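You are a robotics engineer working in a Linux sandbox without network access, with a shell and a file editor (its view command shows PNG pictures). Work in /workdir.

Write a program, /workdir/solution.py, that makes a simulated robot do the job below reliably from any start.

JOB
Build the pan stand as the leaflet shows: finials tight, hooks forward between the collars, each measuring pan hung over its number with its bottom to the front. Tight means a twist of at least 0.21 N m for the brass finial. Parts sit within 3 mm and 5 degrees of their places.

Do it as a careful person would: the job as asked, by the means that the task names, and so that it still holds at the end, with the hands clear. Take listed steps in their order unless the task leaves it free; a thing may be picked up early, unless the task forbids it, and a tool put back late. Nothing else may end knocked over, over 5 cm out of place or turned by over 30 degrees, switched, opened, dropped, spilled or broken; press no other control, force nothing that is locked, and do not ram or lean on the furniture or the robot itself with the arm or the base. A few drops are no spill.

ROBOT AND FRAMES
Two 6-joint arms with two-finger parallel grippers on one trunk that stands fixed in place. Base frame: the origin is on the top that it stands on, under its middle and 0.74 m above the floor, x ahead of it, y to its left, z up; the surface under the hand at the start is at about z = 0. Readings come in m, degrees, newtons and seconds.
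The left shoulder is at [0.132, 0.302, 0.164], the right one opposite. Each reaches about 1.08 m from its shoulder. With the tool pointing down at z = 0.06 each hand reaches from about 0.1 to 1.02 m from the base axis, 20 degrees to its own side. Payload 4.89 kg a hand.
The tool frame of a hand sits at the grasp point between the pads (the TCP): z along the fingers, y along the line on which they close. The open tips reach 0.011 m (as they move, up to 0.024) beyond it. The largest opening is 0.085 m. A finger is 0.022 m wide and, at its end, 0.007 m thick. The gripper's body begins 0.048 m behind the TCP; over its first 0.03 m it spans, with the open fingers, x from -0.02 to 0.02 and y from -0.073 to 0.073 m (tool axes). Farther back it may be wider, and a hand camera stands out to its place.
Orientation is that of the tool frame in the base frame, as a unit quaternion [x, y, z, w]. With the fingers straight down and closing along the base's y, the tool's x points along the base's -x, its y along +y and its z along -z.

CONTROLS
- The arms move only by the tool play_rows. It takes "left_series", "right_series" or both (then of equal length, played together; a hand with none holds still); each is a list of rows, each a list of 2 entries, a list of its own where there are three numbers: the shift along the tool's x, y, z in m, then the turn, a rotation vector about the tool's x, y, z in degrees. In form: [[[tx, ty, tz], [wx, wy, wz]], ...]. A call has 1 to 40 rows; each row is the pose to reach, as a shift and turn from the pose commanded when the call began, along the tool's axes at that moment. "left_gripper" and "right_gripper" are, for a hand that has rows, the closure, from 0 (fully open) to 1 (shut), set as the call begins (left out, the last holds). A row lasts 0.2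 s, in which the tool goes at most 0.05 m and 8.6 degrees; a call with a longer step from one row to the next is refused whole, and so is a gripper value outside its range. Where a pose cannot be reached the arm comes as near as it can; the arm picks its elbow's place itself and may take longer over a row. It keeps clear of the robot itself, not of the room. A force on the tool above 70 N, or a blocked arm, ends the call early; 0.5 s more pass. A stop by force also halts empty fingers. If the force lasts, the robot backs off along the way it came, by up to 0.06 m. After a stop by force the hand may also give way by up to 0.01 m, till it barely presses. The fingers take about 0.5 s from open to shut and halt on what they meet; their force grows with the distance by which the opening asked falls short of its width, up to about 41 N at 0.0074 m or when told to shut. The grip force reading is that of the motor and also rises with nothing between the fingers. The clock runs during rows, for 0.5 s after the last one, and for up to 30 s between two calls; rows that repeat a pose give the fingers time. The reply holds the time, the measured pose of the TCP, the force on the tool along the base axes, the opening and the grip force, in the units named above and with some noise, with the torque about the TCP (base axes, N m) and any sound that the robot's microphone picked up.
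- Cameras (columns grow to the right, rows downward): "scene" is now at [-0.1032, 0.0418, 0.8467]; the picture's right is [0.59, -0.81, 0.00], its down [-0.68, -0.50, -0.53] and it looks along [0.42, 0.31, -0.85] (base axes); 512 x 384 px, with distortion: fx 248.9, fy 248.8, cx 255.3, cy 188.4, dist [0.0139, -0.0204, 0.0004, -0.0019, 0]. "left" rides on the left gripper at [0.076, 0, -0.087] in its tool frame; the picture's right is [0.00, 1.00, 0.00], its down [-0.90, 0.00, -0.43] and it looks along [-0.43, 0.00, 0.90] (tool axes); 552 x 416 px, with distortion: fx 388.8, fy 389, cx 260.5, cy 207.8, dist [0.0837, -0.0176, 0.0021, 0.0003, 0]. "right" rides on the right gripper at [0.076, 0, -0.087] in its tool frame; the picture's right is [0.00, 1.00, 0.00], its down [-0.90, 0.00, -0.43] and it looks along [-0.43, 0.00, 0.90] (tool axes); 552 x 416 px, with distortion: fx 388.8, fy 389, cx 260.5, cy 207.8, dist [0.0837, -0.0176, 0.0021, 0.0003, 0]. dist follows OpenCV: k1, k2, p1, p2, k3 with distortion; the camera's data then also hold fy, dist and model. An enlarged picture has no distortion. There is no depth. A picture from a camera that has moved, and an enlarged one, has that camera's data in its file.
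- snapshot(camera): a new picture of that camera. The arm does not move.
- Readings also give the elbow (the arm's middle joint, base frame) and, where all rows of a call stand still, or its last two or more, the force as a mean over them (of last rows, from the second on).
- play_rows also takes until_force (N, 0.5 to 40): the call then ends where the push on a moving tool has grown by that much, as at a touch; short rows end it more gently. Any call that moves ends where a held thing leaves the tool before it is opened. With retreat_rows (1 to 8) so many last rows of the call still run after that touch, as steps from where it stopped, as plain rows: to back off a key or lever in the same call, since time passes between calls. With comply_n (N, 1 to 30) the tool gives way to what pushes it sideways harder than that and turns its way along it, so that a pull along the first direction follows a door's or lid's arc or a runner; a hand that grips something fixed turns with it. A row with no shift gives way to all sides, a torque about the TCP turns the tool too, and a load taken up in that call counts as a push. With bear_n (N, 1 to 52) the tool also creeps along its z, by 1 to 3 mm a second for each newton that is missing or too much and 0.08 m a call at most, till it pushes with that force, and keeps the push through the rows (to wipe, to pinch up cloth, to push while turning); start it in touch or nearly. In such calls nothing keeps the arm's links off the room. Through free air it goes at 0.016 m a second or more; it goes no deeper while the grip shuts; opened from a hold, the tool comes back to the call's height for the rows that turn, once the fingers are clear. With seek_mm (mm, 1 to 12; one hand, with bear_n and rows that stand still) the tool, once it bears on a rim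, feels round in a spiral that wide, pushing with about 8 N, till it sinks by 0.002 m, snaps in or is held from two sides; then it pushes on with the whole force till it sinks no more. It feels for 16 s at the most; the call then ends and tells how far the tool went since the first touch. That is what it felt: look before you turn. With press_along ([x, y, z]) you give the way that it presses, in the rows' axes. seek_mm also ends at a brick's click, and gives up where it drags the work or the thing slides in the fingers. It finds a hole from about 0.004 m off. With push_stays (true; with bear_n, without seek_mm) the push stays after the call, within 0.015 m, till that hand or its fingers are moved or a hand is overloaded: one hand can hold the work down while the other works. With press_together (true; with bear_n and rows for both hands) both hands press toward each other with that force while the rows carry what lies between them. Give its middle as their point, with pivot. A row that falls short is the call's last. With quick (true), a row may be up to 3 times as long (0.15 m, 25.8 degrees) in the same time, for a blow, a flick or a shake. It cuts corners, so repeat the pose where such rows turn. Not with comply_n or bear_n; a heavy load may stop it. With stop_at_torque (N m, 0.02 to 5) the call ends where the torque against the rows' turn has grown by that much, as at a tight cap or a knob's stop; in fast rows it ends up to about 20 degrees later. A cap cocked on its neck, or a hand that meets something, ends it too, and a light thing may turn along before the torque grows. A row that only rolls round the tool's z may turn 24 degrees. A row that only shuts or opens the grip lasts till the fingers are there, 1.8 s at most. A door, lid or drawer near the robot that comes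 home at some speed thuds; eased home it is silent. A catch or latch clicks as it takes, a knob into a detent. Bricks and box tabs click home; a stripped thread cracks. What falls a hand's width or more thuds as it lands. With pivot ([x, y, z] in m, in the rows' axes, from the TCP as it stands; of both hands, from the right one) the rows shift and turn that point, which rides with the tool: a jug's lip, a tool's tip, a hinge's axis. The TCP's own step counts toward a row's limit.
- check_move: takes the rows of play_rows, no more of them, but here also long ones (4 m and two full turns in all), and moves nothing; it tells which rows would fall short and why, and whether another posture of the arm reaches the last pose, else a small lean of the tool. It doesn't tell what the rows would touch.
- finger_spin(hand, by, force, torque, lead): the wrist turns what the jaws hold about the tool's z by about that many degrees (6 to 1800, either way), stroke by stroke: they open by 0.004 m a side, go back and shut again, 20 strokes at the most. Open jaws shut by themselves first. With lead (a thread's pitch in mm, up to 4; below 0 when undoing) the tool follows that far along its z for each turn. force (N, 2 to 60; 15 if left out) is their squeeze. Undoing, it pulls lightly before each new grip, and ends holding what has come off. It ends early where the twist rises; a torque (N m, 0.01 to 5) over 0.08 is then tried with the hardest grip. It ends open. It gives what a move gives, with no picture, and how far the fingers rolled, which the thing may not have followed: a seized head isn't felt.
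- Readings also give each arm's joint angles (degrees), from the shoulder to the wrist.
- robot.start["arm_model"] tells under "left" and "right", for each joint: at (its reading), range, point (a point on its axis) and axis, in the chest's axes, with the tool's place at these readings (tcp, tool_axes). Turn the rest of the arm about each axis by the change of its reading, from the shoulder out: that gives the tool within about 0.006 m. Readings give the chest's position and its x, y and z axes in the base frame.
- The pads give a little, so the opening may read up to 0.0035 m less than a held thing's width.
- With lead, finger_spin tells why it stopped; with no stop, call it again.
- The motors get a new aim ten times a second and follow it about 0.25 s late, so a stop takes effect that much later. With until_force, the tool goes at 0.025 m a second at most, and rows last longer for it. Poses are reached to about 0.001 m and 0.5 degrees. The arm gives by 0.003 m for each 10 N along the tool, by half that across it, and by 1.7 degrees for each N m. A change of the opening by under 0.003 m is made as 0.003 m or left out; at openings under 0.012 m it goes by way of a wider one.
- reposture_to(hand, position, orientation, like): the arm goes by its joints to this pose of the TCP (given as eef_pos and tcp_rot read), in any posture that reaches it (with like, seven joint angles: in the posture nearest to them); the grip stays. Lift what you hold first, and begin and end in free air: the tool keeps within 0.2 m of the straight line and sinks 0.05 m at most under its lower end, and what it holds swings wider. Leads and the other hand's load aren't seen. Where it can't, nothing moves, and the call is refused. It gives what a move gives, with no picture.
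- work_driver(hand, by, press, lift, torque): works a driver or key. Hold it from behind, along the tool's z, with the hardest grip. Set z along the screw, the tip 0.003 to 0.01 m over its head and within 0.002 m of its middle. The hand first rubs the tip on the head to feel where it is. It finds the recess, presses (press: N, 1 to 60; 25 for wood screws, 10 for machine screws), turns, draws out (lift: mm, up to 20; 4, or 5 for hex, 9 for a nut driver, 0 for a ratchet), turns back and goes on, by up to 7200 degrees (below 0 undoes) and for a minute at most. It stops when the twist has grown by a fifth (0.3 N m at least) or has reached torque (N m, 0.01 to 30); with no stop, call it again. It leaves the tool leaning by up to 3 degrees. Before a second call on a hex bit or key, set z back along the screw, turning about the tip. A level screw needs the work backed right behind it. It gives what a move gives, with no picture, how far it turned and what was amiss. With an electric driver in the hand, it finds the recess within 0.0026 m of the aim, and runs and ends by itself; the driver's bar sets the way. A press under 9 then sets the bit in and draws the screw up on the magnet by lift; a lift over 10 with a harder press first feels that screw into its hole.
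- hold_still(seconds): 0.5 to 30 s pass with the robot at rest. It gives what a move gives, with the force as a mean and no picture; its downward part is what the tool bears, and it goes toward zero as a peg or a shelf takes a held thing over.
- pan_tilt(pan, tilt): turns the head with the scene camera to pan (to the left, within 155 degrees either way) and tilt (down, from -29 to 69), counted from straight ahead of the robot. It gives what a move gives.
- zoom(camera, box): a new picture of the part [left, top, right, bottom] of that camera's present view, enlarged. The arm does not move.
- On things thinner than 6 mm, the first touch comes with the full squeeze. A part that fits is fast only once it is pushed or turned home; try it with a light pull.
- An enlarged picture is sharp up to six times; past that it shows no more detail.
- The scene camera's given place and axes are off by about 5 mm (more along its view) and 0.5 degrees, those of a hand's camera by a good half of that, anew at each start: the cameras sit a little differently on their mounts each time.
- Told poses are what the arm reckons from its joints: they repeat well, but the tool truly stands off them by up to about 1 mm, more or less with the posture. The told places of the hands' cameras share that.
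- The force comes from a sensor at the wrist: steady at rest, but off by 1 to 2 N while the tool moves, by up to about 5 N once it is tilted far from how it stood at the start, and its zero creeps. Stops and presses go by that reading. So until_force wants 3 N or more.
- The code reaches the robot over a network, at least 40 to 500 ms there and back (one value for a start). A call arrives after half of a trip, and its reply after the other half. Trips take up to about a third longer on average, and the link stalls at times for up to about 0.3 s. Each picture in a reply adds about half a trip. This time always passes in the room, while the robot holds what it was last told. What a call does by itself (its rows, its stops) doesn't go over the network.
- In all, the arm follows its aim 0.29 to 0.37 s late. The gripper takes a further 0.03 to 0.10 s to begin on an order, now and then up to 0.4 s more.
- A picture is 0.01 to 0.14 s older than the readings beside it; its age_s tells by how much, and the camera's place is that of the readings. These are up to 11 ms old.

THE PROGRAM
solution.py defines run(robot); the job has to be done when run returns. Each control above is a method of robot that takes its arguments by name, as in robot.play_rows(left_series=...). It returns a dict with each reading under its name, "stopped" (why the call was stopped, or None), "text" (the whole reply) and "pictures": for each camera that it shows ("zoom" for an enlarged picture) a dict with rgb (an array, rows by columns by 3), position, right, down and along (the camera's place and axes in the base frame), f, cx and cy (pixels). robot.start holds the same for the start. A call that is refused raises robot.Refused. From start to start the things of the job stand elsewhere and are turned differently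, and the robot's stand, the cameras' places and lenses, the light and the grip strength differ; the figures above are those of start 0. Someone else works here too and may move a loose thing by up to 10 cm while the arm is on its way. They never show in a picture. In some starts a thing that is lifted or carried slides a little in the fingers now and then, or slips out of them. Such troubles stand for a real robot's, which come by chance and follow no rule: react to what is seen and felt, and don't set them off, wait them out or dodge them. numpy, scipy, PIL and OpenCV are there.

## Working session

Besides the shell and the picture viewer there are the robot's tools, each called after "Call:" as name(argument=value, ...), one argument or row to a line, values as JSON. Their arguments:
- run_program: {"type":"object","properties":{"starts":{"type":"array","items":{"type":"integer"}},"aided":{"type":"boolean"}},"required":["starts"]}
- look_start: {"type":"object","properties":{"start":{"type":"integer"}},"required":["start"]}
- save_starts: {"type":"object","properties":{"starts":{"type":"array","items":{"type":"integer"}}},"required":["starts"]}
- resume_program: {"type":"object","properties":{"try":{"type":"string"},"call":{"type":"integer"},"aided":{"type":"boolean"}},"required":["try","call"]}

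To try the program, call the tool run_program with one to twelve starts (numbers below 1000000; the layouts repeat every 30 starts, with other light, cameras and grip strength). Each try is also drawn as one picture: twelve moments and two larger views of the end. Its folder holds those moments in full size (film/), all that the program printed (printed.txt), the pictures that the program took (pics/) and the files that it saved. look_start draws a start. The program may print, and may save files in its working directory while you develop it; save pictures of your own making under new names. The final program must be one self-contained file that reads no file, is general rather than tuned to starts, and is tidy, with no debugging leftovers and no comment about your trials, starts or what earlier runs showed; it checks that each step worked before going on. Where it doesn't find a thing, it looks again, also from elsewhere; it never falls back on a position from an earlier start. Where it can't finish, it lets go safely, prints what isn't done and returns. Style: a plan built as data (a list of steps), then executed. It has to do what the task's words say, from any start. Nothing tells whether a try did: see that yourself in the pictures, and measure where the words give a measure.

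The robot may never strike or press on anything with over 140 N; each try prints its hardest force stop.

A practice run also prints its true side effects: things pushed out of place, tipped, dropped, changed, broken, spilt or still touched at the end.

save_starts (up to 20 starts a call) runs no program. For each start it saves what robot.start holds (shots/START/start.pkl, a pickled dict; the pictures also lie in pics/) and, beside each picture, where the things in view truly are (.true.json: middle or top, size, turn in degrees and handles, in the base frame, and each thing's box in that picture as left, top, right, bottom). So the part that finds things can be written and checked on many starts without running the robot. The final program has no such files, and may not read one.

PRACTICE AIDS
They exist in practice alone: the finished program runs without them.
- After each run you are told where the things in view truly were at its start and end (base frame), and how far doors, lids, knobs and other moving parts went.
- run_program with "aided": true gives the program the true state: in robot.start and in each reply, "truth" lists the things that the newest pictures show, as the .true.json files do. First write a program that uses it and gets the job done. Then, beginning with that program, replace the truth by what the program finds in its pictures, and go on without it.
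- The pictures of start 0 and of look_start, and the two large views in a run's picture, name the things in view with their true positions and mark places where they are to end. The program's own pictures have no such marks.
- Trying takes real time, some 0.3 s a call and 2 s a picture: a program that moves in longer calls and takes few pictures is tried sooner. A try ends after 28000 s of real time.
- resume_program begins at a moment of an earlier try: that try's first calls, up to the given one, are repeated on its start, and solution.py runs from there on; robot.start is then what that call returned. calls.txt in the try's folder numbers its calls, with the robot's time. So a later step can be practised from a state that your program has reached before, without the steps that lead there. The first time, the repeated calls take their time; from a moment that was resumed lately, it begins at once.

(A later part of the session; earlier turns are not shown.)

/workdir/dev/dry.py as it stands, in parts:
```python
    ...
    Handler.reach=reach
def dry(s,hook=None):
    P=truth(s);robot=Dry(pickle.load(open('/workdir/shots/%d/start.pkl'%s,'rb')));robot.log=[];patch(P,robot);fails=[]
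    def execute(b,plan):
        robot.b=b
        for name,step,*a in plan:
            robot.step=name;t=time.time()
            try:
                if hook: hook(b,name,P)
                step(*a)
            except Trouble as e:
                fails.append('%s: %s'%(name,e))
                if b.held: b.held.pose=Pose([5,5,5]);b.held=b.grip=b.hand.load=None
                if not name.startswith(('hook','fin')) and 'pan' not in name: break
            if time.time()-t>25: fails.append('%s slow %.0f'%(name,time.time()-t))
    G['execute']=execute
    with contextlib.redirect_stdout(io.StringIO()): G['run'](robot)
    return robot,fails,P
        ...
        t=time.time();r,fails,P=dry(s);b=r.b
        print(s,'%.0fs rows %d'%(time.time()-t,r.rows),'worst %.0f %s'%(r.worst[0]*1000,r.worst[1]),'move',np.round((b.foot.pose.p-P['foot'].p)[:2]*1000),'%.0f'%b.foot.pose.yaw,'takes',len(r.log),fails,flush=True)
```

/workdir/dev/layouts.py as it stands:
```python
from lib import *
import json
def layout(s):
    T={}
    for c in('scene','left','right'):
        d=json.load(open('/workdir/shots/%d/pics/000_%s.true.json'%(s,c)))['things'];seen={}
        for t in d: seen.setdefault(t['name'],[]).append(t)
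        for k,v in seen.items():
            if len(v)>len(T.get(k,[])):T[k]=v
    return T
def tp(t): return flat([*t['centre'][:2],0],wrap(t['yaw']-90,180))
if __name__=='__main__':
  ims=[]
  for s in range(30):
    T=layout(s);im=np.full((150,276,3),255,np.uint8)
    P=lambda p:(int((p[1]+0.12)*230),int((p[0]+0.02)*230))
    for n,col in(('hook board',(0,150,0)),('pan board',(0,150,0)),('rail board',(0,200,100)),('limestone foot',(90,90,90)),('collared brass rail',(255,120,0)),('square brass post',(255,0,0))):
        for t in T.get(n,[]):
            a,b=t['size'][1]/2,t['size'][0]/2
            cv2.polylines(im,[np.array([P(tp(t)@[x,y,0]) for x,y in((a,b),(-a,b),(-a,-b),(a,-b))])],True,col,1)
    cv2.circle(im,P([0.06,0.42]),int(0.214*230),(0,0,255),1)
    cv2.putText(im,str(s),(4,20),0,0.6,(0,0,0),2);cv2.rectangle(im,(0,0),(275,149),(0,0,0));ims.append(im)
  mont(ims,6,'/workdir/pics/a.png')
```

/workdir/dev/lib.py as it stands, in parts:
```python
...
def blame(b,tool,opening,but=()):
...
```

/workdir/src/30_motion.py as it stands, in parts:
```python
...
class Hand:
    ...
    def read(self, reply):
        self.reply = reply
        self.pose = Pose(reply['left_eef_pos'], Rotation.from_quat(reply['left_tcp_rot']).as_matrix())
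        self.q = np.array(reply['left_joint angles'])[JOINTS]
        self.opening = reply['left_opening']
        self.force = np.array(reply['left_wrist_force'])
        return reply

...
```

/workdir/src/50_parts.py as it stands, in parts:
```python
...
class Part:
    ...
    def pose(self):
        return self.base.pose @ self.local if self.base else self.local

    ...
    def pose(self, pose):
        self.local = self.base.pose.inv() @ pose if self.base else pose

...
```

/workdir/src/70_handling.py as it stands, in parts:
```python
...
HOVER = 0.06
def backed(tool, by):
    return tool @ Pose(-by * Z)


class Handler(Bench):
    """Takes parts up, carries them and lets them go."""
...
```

```bash
cd /workdir/dev; python3 - <<'E'
s=open('dry.py').read()
s=s.replace("def dry(s,hook=None):","""_choose=Handler.choose;WHY=['']
def choose(b,part,grips,goals=(),but=()):
    c=_choose(b,part,grips,goals,but)
    if c is None and VERBOSE:
        def room(g,o): return min([b.room(part.pose@g,o,[part]),b.room(backed(part.pose@g,HOVER),o)]+[b.room(x@g,o,[part,*but]) for x in goals])
        g,o=max(grips,key=lambda go:room(*go))
        WHY[0]='%s at %s wall %.3f tool %s: '%(part.name,part.pose.p,b.wall,(part.pose@g).R[:,2])+' | '.join([blame(b,part.pose@g,o,[part]),blame(b,backed(part.pose@g,HOVER),o)]+[blame(b,x@g,o,[part,*but]) for x in goals])+(' foot %s'%b.foot.pose.p[:2])
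    return c
Handler.choose=choose;VERBOSE=os.environ.get('V')
def dry(s,hook=None):""").replace("fails.append('%s: %s'%(name,e))","fails.append('%s: %s'%(name,e) if not VERBOSE else '\\n    %s: %s'%(name,WHY[0] if 'no room' in str(e) or 'no place' in str(e) else e))").replace("len(r.log),fails,flush","len(r.log),*fails,flush")
open('dry.py','w').write(s)
E
export OMP_NUM_THREADS=1 V=1; (python3 dry.py 2 7 8 12 13 > /tmp/d0 2>&1 & python3 dry.py 14 20 24 27 29 > /tmp/d1 2>&1; wait); cat /tmp/d0 /tmp/d1 | cut -c1-230
```

```text
2 9s rows 2578 worst 11 80 ml pan move [60. 12.] 9 takes 15 
    25 ml pan: 25 ml pan at [0.33  0.8   0.036] wall -0.226 tool [ 0.18  -0.104 -0.978]: finial 2 7, fix5 20 |  |  |  foot [0.341 0.536]
7 7s rows 2438 worst 2 hook 4 move [67. 18.] 8 takes 13 
    finial 1: finial 1 at [0.458 0.059 0.012] wall -0.247 tool [ 0.  0. -1.]:  |  | fix4 -14 | fix4 -12 foot [0.282 0.48 ] 
    25 ml pan: 25 ml pan at [0.287 0.745 0.036] wall -0.247 tool [-0.061 -0.199 -0.978]: finial 2 3, post 2 17 | rail 27, post 2 30 |  | rail board 10, fix0 12 foot [0.282 0.48 ]
8 8s rows 2463 worst 11 hook 3 move [60. -9.] 0 takes 14 
    hook 4: hook 1 at [ 0.386 -0.013  0.075] wall -0.223 tool [ 0.016  0.469 -0.883]:  | fix3 26 | fix4 7 | fix4 2 foot [0.339 0.399] 
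    80 ml pan: 80 ml pan at [0.488 0.7   0.047] wall -0.223 tool [ 0.205 -0.036 -0.978]: finial 2 -2, rail 4 | finial 2 25 | f hook board -34, fix0 -27 | fix0 -91, hook board -9 foot [0.339 0.399]
12 8s rows 2495 worst 9 hook 1 move [  0. -12.] 6 takes 14 
    finial 1: finial 1 at [0.488 0.125 0.012] wall -0.217 tool [ 0.  0. -1.]:  |  | fix4 -46 | fix4 -43 foot [0.288 0.502]
13 11s rows 1363 worst -4 hook 4 move [ 30. -15.] 5 takes 7 
    finial 1: finial 1 at [0.452 0.181 0.012] wall -0.257 tool [ 0.  0. -1.]:  |  | fix4 -8 | fix4 -3 foot [0.27  0.547] 
    finial 2: finial 2 at [0.437 0.275 0.012] wall -0.257 tool [ 0.  0. -1.]: rail 19, post 1 20 |  | post 1 -1, rail 22 | post 1 -1, rail 22 foot [0.27  0.547] 
    hook 1: hook 4 at [0.352 0.299 0.075] wall -0.257 tool [ 0.016 -0.469 -0.883]: post 1 13, rail 13 | post 1 -2, rail 1 | post 1 14 | post 1 14 foot [0.27  0.547] 
    hook 2: hook 3 at [0.354 0.251 0.075] wall -0.257 tool [ 0.016 -0.469 -0.883]: rail 27 |  | post 1 3 | post 1 3 foot [0.27  0.547] 
    hook 3: hook 2 at [0.356 0.203 0.075] wall -0.257 tool [-0.02   0.573 -0.819]:  |  | fix1 3 | fix1 1 foot [0.27  0.547] 
    25 ml pan: 25 ml pan at [0.28  0.85  0.036] wall -0.257 tool [ 0.205 -0.036 -0.978]: post 1 -3, rail 12 | post 1 -2, rail 16 | f hook board -68, fix0 -17 | fix0 -82, hook board -1 foot [0.27  0.547] 
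    40 ml pan: 40 ml pan at [0.438 0.95  0.041] wall -0.257 tool [ 0.205 -0.036 -0.978]: post 1 6, rail 16 | post 1 4, rail 20 | f hook board -69, fix0 -20 | fix0 -85, hook board -4 foot [0.27  0.547] 
    60 ml pan: 60 ml pan at [0.28  0.95  0.045] wall -0.257 tool [ 0.205 -0.036 -0.978]: post 1 -3, rail 16 | post 1 -2, rail 16 | f hook board -65, fix0 -24 | fix0 -88, hook board -7 foot [0.27  0.547]
14 7s rows 2516 worst 10 hook 3 move [ 30. -15.] -8 takes 14 
    finial 1: finial 1 at [0.491 0.081 0.012] wall -0.218 tool [ 0.  0. -1.]:  |  | fix4 -57 | fix4 -54 foot [0.303 0.448]
20 8s rows 2564 worst -18 80 ml pan move [60. 27.] -4 takes 15 
    hook 1: hook 4 at [0.401 0.289 0.075] wall -0.207 tool [ 0.025 -0.469 -0.883]: finial 1 7, rail 16 | finial 1 7, rail 22 |  |  foot [0.36  0.591] 
    25 ml pan: 25 ml pan at [0.352 0.849 0.036] wall -0.207 tool [ 0.205 -0.036 -0.978]: fix5 10, fix6 12 |  | f hook board -68, fix0 -17 | fix0 -82, hook board -1 foot [0.36  0.591]
24 7s rows 2358 worst 14 60 ml pan move [60.  6.] -2 takes 13 
    hook 4: hook 1 at [ 0.339 -0.044  0.075] wall -0.274 tool [-0.008  0.469 -0.883]: fix3 23 | fix3 -5 |  | fix4 29 foot [0.318 0.381] 
    80 ml pan: 80 ml pan at [0.438 0.67  0.047] wall -0.274 tool [ 0.205 -0.036 -0.978]: finial 2 -21, rail -9 | finial 2 18 | f hook board -34, fix0 -27 | fix0 -91, hook board -9 foot [0.318 0.381]
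27 9s rows 1844 worst 14 hook 2 move [ 30. -18.] -1 takes 10 
    finial 1: finial 1 at [ 0.476 -0.006  0.012] wall -0.211 tool [ 0.  0. -1.]:  |  | fix4 -5 | fix4 -7 foot [0.333 0.393] 
    hook 3: hook 2 at [0.399 0.041 0.075] wall -0.211 tool [-0.041 -0.468 -0.883]: post 1 7, hook 4 11 |  |  |  foot [0.333 0.393] 
    hook 4: hook 1 at [ 0.395 -0.007  0.075] wall -0.211 tool [-0.041 -0.468 -0.883]: post 1 6, rail 9 |  | finial 2 24 |  foot [0.333 0.393] 
    60 ml pan: 60 ml pan at [0.336 0.814 0.045] wall -0.211 tool [ 0.203 -0.043 -0.978]: fix5 13, fix6 15 |  | f hook board -65, fix0 -24 | fix0 -88, hook board -7 foot [0.333 0.393] 
    80 ml pan: 80 ml pan at [0.49  0.708 0.047] wall -0.211 tool [ 0.203 -0.043 -0.978]: finial 2 14, rail 19 |  | f hook board -34, fix0 -27 | fix0 -91, hook board -9 foot [0.333 0.393]
29 9s rows 1862 worst 12 hook 2 move [60. -9.] -1 takes 10 
    finial 1: finial 1 at [0.516 0.012 0.012] wall -0.202 tool [ 0.  0. -1.]:  |  | fix4 -3 | fix4 -5 foot [0.345 0.398] 
    hook 3: hook 2 at [0.411 0.051 0.075] wall -0.202 tool [ 0.016 -0.469 -0.883]: post 1 5, hook 4 6 |  |  |  foot [0.345 0.398] 
    hook 4: hook 1 at [0.413 0.003 0.075] wall -0.202 tool [ 0.016 -0.469 -0.883]: post 1 -2, rail 4 |  | finial 2 25 |  foot [0.345 0.398] 
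    60 ml pan: 60 ml pan at [0.326 0.818 0.045] wall -0.202 tool [ 0.207 -0.018 -0.978]: fix5 7, fix6 10 |  | f hook board -65, fix0 -24 | fix0 -88, hook board -7 foot [0.345 0.398] 
    80 ml pan: 80 ml pan at [0.492 0.732 0.047] wall -0.202 tool [ 0.207 -0.018 -0.978]: finial 2 21, rail 25 |  | f hook board -34, fix0 -27 | fix0 -91, finial 1 -13 foot [0.345 0.398]
```

```bash
cd /workdir; ls; wc -l src/*.py dev/*.py; nproc; free -g
```

```text
dev
pics
runs
shots
solution.py
src
start0
    98 src/10_geometry.py
   116 src/15_shapes.py
    98 src/20_kinematics.py
   146 src/30_motion.py
   205 src/40_vision.py
    92 src/50_parts.py
   182 src/60_bench.py
   136 src/70_handling.py
   282 src/80_job.py
    22 dev/base0.py
    37 dev/base1.py
    20 dev/cam.py
    63 dev/clear.py
    97 dev/debug.py
    80 dev/dry.py
     4 dev/ed.py
    34 dev/explore1.py
    31 dev/kin.py
    23 dev/layouts.py
   111 dev/lib.py
    14 dev/mk.py
    12 dev/mont.py
    10 dev/show.py
    43 dev/t_fine.py
    24 dev/t_prec.py
    48 dev/t_survey.py
     6 dev/v1.py
    15 dev/v10.py
    23 dev/v11.py
    19 dev/v12.py
    10 dev/v13.py
     9 dev/v14.py
     4 dev/v2.py
    17 dev/v20.py
    19 dev/v3.py
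    15 dev/v30.py
    12 dev/v31.py
     6 dev/v32.py
    26 dev/v33.py
    18 dev/v34.py
     5 dev/v35.py
    17 dev/v36.py
    21 dev/v4.py
    37 dev/v5.py
    43 dev/v6.py
    21 dev/v7.py
    10 dev/v8.py
    14 dev/v9.py
  2395 total
2
               total        used        free      shared  buff/cache   available
Mem:               3           0           3           0           0           3
Swap:              0           0           0
```

```bash
cd /workdir; cat src/00*.py src/10*.py src/15*.py src/20*.py
```

```text
import itertools

import cv2
import numpy as np
from scipy.spatial.transform import Rotation

X, Y, Z = np.eye(3)


class Trouble(Exception):
    """A step did not work out."""


class Slipped(Trouble):
    """What the hand held has left it."""


# ---------------------------------------------------------------- geometry

def unit(v):
    v = np.asarray(v, float)
    return v / np.linalg.norm(v, axis=-1, keepdims=True)


def turn(axis, degrees):
    return Rotation.from_rotvec(np.asarray(axis, float) * degrees, degrees=True).as_matrix()


def angle(a, b):
    return float(np.degrees(np.arccos(np.clip(unit(a) @ unit(b), -1, 1))))


def wrap(degrees, period=360):
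    return (degrees + period / 2) % period - period / 2


class Pose:
    """A place p and axes R. `a @ b` chains poses or carries points."""

    def __init__(self, p=(0, 0, 0), R=None):
        self.p = np.array(p, float)
        self.R = np.eye(3) if R is None else np.array(R, float)

    def __matmul__(self, other):
        if isinstance(other, Pose):
            return Pose(self @ other.p, self.R @ other.R)
        return np.asarray(other, float) @ self.R.T + self.p

    def inv(self):
        return Pose(-self.p @ self.R, self.R.T)

    def shifted(self, by):
        return Pose(self.p + by, self.R)

    def turned(self, axis, degrees, about=None):
        about = self.p if about is None else about
        R = turn(axis, degrees)
        return Pose(about + R @ (self.p - about), R @ self.R)

    def nudged(self, by):
        """Shifted by by[:3] (mm) and turned by by[3:] (degrees), both in its own axes."""
        return self @ Pose(np.asarray(by[:3]) / 1000, turn(by[3:], 1))

    def toward(self, other, share):
        step = Rotation.from_matrix(self.R.T @ other.R).as_rotvec(degrees=True)
        return Pose(self.p + share * (other.p - self.p), self.R @ turn(step, share))

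    def levelled(self, z=0.0):
        return flat([*self.p[:2], z], self.yaw)

    def gap(self, other):
        """Distance (m) and turn (degrees) to another pose."""
        return (float(np.linalg.norm(other.p - self.p)),
                float(np.degrees(Rotation.from_matrix(self.R.T @ other.R).magnitude())))

    @property
    def yaw(self):
        return float(np.degrees(np.arctan2(self.R[1, 0], self.R[0, 0])))

    def __repr__(self):
        turns = Rotation.from_matrix(self.R).as_euler('ZYX', degrees=True)
        return '%s mm %s deg' % (np.round(self.p * 1000, 1), np.round(turns, 2))


def flat(p, yaw=0.0):
    return Pose(p, turn(Z, yaw))


def down(yaw=0.0, tilt=0.0):
    """Tool axes with the fingers down. At yaw 0 they close along y and the camera is on the
    robot's side; a positive tilt leans the wrist away from the camera's side."""
    return turn(Z, yaw) @ np.diag([-1.0, 1.0, -1.0]) @ turn(Y, tilt)


def balls(a, b, radius):
    """A rod from a to b as rows of x, y, z, radius."""
    count = int(np.linalg.norm(np.subtract(b, a)) / (0.7 * radius)) + 2
    return np.c_[np.linspace(a, b, count), np.full(count, radius)]


# ---------------------------------------------------------------- shapes and their edges

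def stroke(corners, step):
    """Points along a run of corners, each with the run's direction there."""
    rows = []
    for a, b in zip(corners, corners[1:]):
        a, b = np.asarray(a, float), np.asarray(b, float)
        count = int(np.clip(np.linalg.norm(b - a) / step, 1, 200))
        rows.append(np.c_[a + np.outer((np.arange(count) + 0.5) / count, b - a), np.tile(unit(b - a), (count, 1))])
    return np.vstack(rows)


def hoop(centre, radius, step, u=X, v=Y):
    a = np.linspace(0, 2 * np.pi, int(np.clip(2 * np.pi * radius / step, 8, 90)), endpoint=False)[:, None]
    return np.c_[centre + radius * (np.cos(a) * u + np.sin(a) * v), np.cos(a) * v - np.sin(a) * u]


def slab_span(start, way, half):
    """From where to where rays run between the planes at -half and +half."""
    way = np.where(np.abs(way) < 1e-12, 1e-12, way)
    a, b = (-half - start) / way, (half - start) / way
    return np.minimum(a, b), np.maximum(a, b)


def round_span(start, way, radius):
    """From where to where rays run within a radius of the origin."""
    aa = np.maximum((way ** 2).sum(1), 1e-18)
    middle = -(start * way).sum(1) / aa
    inside = radius ** 2 - ((start + middle[:, None] * way) ** 2).sum(1)
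    half = np.where(inside > 0, np.sqrt(np.abs(inside) / aa), -1)
    return middle - half, middle + half


class Solid:
    """A box, rod (round its z) or ball in a part's frame. Flat ones are marks that hide nothing."""

    def __init__(self, kind, pose, half, drawn=True):
        self.kind, self.pose, self.half, self.drawn = kind, pose, np.array(half, float), drawn

    def edges(self, eye, step):
        (a, b, h), eye = self.half, self.pose.inv() @ eye
        levels = {-h, h}
        if self.kind == 'box':
            corners = [(a, b), (-a, b), (-a, -b), (a, -b), (a, b)]
            rows = [stroke([(*c, z) for c in corners], step) for z in levels]
            rows += [stroke([(*c, -h), (*c, h)], step) for c in corners[:4] if h]
        elif self.kind == 'rod':
            rows = [hoop(z * Z, a, step) for z in levels if 2 * a > min(step * 3, h)]
            far = np.hypot(*eye[:2])
            if not h and abs(eye[2]) < 0.35 * far:
                rows = []
            if h and far > a:
                for side in (-1, 1):
                    rim = turn(Z, side * np.degrees(np.arccos(a / far))) @ [*eye[:2] * a / far, 0]
                    rows.append(stroke([rim - h * Z, rim + h * Z], step))
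        else:
            share = a / np.linalg.norm(eye)
            u = unit(np.cross(eye, [0.6, 0.8, 0.01]))
            rows = [hoop(eye * share ** 2, a * np.sqrt(1 - share ** 2), step, u, np.cross(unit(eye), u))]
        rows = np.vstack(rows + [np.zeros((0, 6))])
        return np.c_[self.pose @ rows[:, :3], rows[:, 3:] @ self.pose.R.T]

    def hides(self, points, eye):
        half = self.half - 0.00005
        if half[2] <= 0:
            return np.zeros(len(points), bool)
        start = self.pose.inv() @ points
        way = self.pose.inv() @ eye - start
        near, far = slab_span(start, way, half)
        if self.kind != 'box':
            count = 2 if self.kind == 'rod' else 3
            near[:, 0], far[:, 0] = near[:, 1], far[:, 1] = round_span(start[:, :count], way[:, :count], half[0])
        return np.maximum(near.max(1), 0) < np.minimum(far.min(1), 1)

    def distance(self, points):
        local = np.abs((points - self.pose.p) @ self.pose.R)
        out = local - self.half
        if self.kind == 'rod':
            out = np.stack([np.hypot(local[..., 0], local[..., 1]) - self.half[0], out[..., 2]], -1)
        return np.linalg.norm(np.maximum(out, 0), axis=-1) + np.minimum(out.max(-1), 0)

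    def bulk(self):
        """Balls that roughly fill the solid."""
        k = self.half.argmax()
        radius = np.delete(self.half, k).max()
        end = np.eye(3)[k] * (self.half[k] - 0.7 * radius) * (self.half[k] > radius)
        return balls(self.pose @ -end, self.pose @ end, 1.2 * radius)

    def placed(self, pose):
        return Solid(self.kind, pose @ self.pose, self.half, self.drawn)


def block(low, high, drawn=True):
    """A box between two corners, given in mm."""
    low, high = np.array(low) / 1000, np.array(high) / 1000
    return Solid('box', Pose((low + high) / 2), np.abs(high - low) / 2, drawn)


def rod(a, b, radius, axis=Z, drawn=True):
    """A round bar from a to b in mm, or a circle about an axis if they are the same."""
    a, b = np.array(a) / 1000, np.array(b) / 1000
    length = np.linalg.norm(b - a)
    R = Rotation.align_vectors([b - a if length else axis], [Z])[0].as_matrix()
    return Solid('rod', Pose((a + b) / 2, R), [radius / 1000, radius / 1000, length / 2], drawn)


def ball(centre, radius):
    return Solid('ball', Pose(np.array(centre) / 1000), [radius / 1000] * 3)


def outline(shape, eye, step):
    """The edge points of a shape that an eye in its frame sees: place, direction, number of the solid."""
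    rows = np.vstack([np.insert(solid.edges(eye, step), 6, k, axis=1) for k, solid in enumerate(shape) if solid.drawn])
    return rows[~np.any([solid.hides(rows[:, :3], eye) for solid in shape], axis=0)]

# ---------------------------------------------------------------- the left arm's model

CAMERA = Pose([0.076, 0, -0.087], np.array([[0, 1, 0], [-0.9026, 0, -0.4305], [-0.4305, 0, 0.9026]]).T)
JOINTS = [0, 1, 3, 4, 5, 6]


class Kinematics:
    """Joint angles to poses and back, and the arm's bulk as a set of balls."""

    def __init__(self, start):
        model, chest = start['arm_model']['left'], np.array(start['chest position'])
        self.at = np.array(model['at'])[JOINTS]
        self.limits = np.array(model['range'])[JOINTS]
        self.points = np.array(model['point'])[JOINTS] + chest
        self.axes = unit(np.array(model['axis'])[JOINTS])
        axes = Rotation.from_matrix(np.array(model['tool_axes']).T).as_matrix()
        self.tool = Pose(np.array(model['tcp']) + chest, axes)
        base, shoulder, elbow, wrist, knuckle, flange = self.points
        side = -self.axes[1]
        self.offset = (knuckle - base) @ side
        upper, fore = (v - side * (v @ side) for v in (elbow - shoulder, wrist - elbow))
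        self.upper, self.fore = np.linalg.norm(upper), np.linalg.norm(fore)
        self.link = abs((flange - knuckle) @ self.axes[4])
        self.hand = (self.tool.p - knuckle) @ axes[:, 2]
        centre = self.tool.p - self.hand * axes[:, 2]
        links = [(0, balls(base - 0.12 * Z, base + 0.02 * Z, 0.066)),
                 (1, balls(shoulder - 0.08 * side, shoulder + 0.018 * side, 0.064)),
                 (1, balls(shoulder, shoulder + upper, 0.05)),
                 (2, balls(elbow + 0.01 * side, elbow + 0.14 * side, 0.062)),
                 (2, balls(elbow, wrist, 0.04)),
                 (3, balls(wrist - 0.028 * side, wrist + 0.128 * side, 0.047)),
                 (4, balls(knuckle - 0.25 * (centre - knuckle), centre, 0.046)),
                 (4, balls(centre - 0.02 * axes[:, 2], centre + 0.09 * axes[:, 2], 0.045))]
        self.link_of = np.concatenate([np.full(len(b), k) for k, b in links])
        self.arm = np.vstack([b for _, b in links])
        self.palm = np.vstack([balls([0, 0, -0.14], [0, 0, -0.085], 0.04),
                               balls([0, -0.053, -0.066], [0, 0.053, -0.066], 0.022),
                               balls([0.04, 0, -0.13], [0.076, 0, -0.1], 0.014),
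                               balls([0.081, -0.008, -0.098], [0.081, 0.008, -0.098], 0.026)])

    def frames(self, q):
        """For rows of joint angles, how each link is turned and shifted from the model's stance."""
        q = np.radians(np.atleast_2d(q) - self.at)
        R, t, out = np.tile(np.eye(3), (len(q), 1, 1)), np.zeros((len(q), 3)), []
        for k in range(6):
            r = Rotation.from_rotvec(q[:, k, None] * self.axes[k]).as_matrix()
            t = t + np.einsum('nij,nj->ni', R, self.points[k] - r @ self.points[k])
            R = R @ r
            out.append((R, t))
        return out

    def poses(self, q):
        return [Pose(t, R) @ self.tool for R, t in zip(*self.frames(q)[5])]

    def solve(self, pose):
        """The joint angles for a pose with the elbow up, or None."""
        base, z = self.points[0], pose.R[:, 2]
        centre = pose.p - self.hand * z - base
        far = np.hypot(*centre[:2])
        if far < self.offset + 0.03:
            return None
        heading = np.arctan2(centre[1], centre[0]) + np.arcsin(self.offset / far)
        out = np.array([np.cos(heading), np.sin(heading), 0])
        left = np.cross(Z, out)
        link = unit(np.cross(z, left))
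        wrist = centre - self.link * link
        reach = np.hypot(wrist @ out, wrist[2])
        bend = (reach ** 2 - self.upper ** 2 - self.fore ** 2) / (2 * self.upper * self.fore)
        if abs(bend) > 0.97:
            return None
        elbow = np.arccos(bend)
        lift = np.arctan2(wrist @ out, wrist[2]) - np.arctan2(self.fore * np.sin(elbow), self.upper + self.fore * bend)
        q = np.degrees([-heading, lift, elbow, lift + elbow + np.arctan2(link[2], link @ out),
                        np.arccos(-z @ left), np.arctan2(-link @ pose.R[:, 1], -link @ pose.R[:, 0])])
        inside = np.all(q > self.limits[:, 0] + 4) and np.all(q < self.limits[:, 1] - 4)
        return q if inside and 15 < q[4] < 165 else None

    def clearance(self, q, obstacles, load=None):
        """The least room (m, up to 0.05) between the arm, with what it carries, and the obstacles or itself."""
        frames = self.frames(q)
        hand = self.palm if load is None else np.vstack([self.palm, load])
        model = np.vstack([self.arm, np.c_[self.tool @ hand[:, :3], hand[:, 3]]])
        link_of = np.r_[self.link_of, np.full(len(hand), 5)]
        at = np.concatenate([np.einsum('nij,mj->nmi', R, model[link_of == k, :3]) + t[:, None]
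                             for k, (R, t) in enumerate(frames)], axis=1)
        radius, room = model[:, 3], np.full(len(at), 0.05)
        middle = at.mean(0)
        sweep = np.linalg.norm(at - middle, axis=-1).max(0) + radius + 0.05
        for solid in obstacles:
            near = (link_of > 0) & (solid.distance(middle) < sweep)
            if near.any():
                room = np.minimum(room, (solid.distance(at[:, near]) - radius[near]).min(1))
        for a, b in ((link_of <= 1, link_of >= 3), (link_of == 2, link_of == 5)):
            apart = np.linalg.norm(at[:, a, None] - at[:, None, b], axis=-1) - radius[a, None] - radius[b]
            room = np.minimum(room, apart.min((1, 2)))
        return room
cat: 'src/00*.py': No such file or directory
```

```bash
cd /workdir; cat src/30*.py
```

```text
# ---------------------------------------------------------------- moving the left arm

FULL_OPENING = 0.0853
ROOM = 0.012
GIVE = np.array([0.00015, 0.00015, 0.0003])


def finger_tip(opening):
    """How far the finger tips reach beyond the TCP at an opening."""
    return float(np.interp(opening, [0, 0.02, 0.04, 0.06, 0.075, FULL_OPENING],
                           [0.024, 0.0237, 0.022, 0.0186, 0.0147, 0.011]))


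def finger_balls(opening):
    y, tip, rods = opening / 2, finger_tip(opening), []
    for s in (-1, 1):
        rods += [balls([x, s * (y + 0.0036), tip - 0.004], [x, s * (y + 0.0036), tip - 0.024], 0.004) for x in (-0.0075, 0, 0.0075)]
        rods += [balls([x, s * (y + 0.007), tip - 0.028], [x, s * (y + 0.007), tip - 0.038], 0.007) for x in (-0.005, 0.005)]
        rods += [balls([0, s * (y + 0.014), tip - 0.042], [0, s * (y + 0.021), -0.05], 0.014)]
    return np.vstack(rods)


def eased(count):
    """Shares of a way, slow at both ends."""
    return (1 - np.cos(np.pi * np.arange(1, count + 1) / count)) / 2


class Hand:
    """The left hand: readings, straight moves, and planned moves that keep off the obstacles."""

    def __init__(self, robot, obstacles):
        self.robot, self.obstacles = robot, obstacles
        self.kin = Kinematics(robot.start)
        self.load = None
        self.read(robot.start)
        self.aim = self.pose

    def read(self, reply):
        self.reply = reply
        self.pose = Pose(reply['left_eef_pos'], Rotation.from_quat(reply['left_tcp_rot']).as_matrix())
        self.q = np.array(reply['left_joint angles'])[JOINTS]
        self.opening = reply['left_opening']
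        self.force = np.array(reply['left_wrist_force'])
        return reply

    def play(self, poses, opening=None, **options):
        """Plays poses as rows. Returns why it stopped early, or None."""
        if opening is not None:
            options['left_gripper'] = float(np.clip(1 - opening / FULL_OPENING, 0, 1))
        for k in range(0, len(poses), 40):
            way = [self.aim] + poses[k:k + 40]
            steps = [self.aim.inv() @ pose for pose in way[1:]]
            rows = [[s.p.tolist(), Rotation.from_matrix(s.R).as_rotvec(degrees=True).tolist()] for s in steps]
            reply = self.read(self.robot.play_rows(left_series=rows, **options))
            self.aim = way[-1]
            if 'bear_n' in options:
                self.aim = self.pose @ Pose(-GIVE * (self.force @ self.pose.R))
            elif 'out of reach' in reply['text']:
                self.aim = self.pose
            elif reply['stopped']:
                passed = [a.toward(b, s) for a, b in zip(way, way[1:]) for s in np.linspace(0, 1, 9)]
                self.aim = min(passed, key=lambda pose: np.dot(pose.gap(self.pose), [1, 0.001]))
                if self.aim.gap(self.pose)[0] > 0.003:
                    self.aim = self.pose
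            if self.load is not None and (self.opening < 0.002 or 'left the tool' in reply['text']):
                raise Slipped('what was held has slipped out of the fingers')
            if reply['stopped']:
                return reply['stopped']
        return None

    def line(self, goal, speed=0.1, **options):
        """Moves straight to a pose."""
        far, degrees = self.aim.gap(goal)
        count = int(np.ceil(np.pi / 2 * max(far / (0.2 * speed), degrees / 7, 0.6)))
        return self.play([self.aim.toward(goal, s) for s in eased(count)] + [goal], **options)

    def grip(self, opening):
        """Drives the fingers toward an opening and returns the opening that they reach."""
        self.play([self.aim] * 3, opening=opening)
        return self.opening

    def route(self, goal, opening=None):
        """Joint angles to pass on the way to a pose, or None if no way with room is found."""
        end = self.kin.solve(goal)
        if end is None:
            return None
        obstacles, bulk = self.obstacles(), finger_balls(self.opening if opening is None else opening)
        if self.load is not None:
            bulk = np.vstack([bulk, self.load])
        first, last = self.kin.clearance([self.q, end], obstacles, bulk)
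        if last < 0.002:
            return None

        def variants(pose, q):
            out = [q]
            for z, x in itertools.product((pose.p[2], pose.p[2] + 0.06, 0.22, 0.3, 0.34), (0, 0.42, 0.48, 0.55)):
                if pose.p[2] <= z <= 0.34:
                    other = self.kin.solve(Pose([max(x, pose.p[0]), pose.p[1], z], pose.R))
                    if other is not None and all(np.abs(other - o).max() > 1 for o in out):
                        out.append(other)
            return out

        known = {}

        def free(a, b):
            key = (a.tobytes(), b.tobytes())
            if key not in known:
                q = np.linspace(a, b, int(np.abs((b - a) * [1, 1, 1, 0.6, 0.6, 0.5]).max() / 1.5) + 2)
                need = np.full(len(q), ROOM)
                for edge, room in ((self.q, first), (end, last)):
                    need = np.minimum(need, room - 0.001 + 0.0006 * np.abs(q - edge).max(1))
                known[key] = bool(np.all(self.kin.clearance(q, obstacles, bulk) >= need))
            return known[key]

        ways = [[self.q, a, b, end] for a in variants(self.pose, self.q) for b in variants(goal, end)]
        ways.sort(key=lambda way: np.linalg.norm(np.diff(way, axis=0)[:, :5], axis=1).sum())
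        for way in ways:
            if free(way[0], way[1]) and free(way[2], way[3]) and free(way[1], way[2]):
                return way
        return None

    def go(self, goal, speed=0.2, opening=None):
        """Moves to a pose by a way that keeps off all that is known."""
        way = self.route(goal, opening)
        if way is None:
            raise Trouble('no free way to %s' % goal)
        poses = []
        for a, b in zip(way, way[1:]):
            if np.abs(b - a).max() > 1e-6:
                along = self.kin.poses(np.linspace(a, b, 13))
                far, degrees = 12 * np.max([u.gap(v) for u, v in zip(along, along[1:])], axis=0)
                count = int(np.ceil(np.pi / 2 * max(far / (0.2 * speed), degrees / 7.5, 1)))
                poses += self.kin.poses(a + np.outer(eased(count), b - a))
        stopped = self.play(poses[:-1] + [goal, goal], opening)
        if stopped:
            raise Trouble(stopped)
        for _ in range(3):
            far, degrees = self.pose.gap(goal)
            if far < 0.0012 and degrees < 0.55:
                return
            self.aim = self.pose
            self.line(goal, 0.05)
        if self.pose.gap(goal)[0] > 0.004:
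            raise Trouble('the arm fell short of %s' % goal)
```

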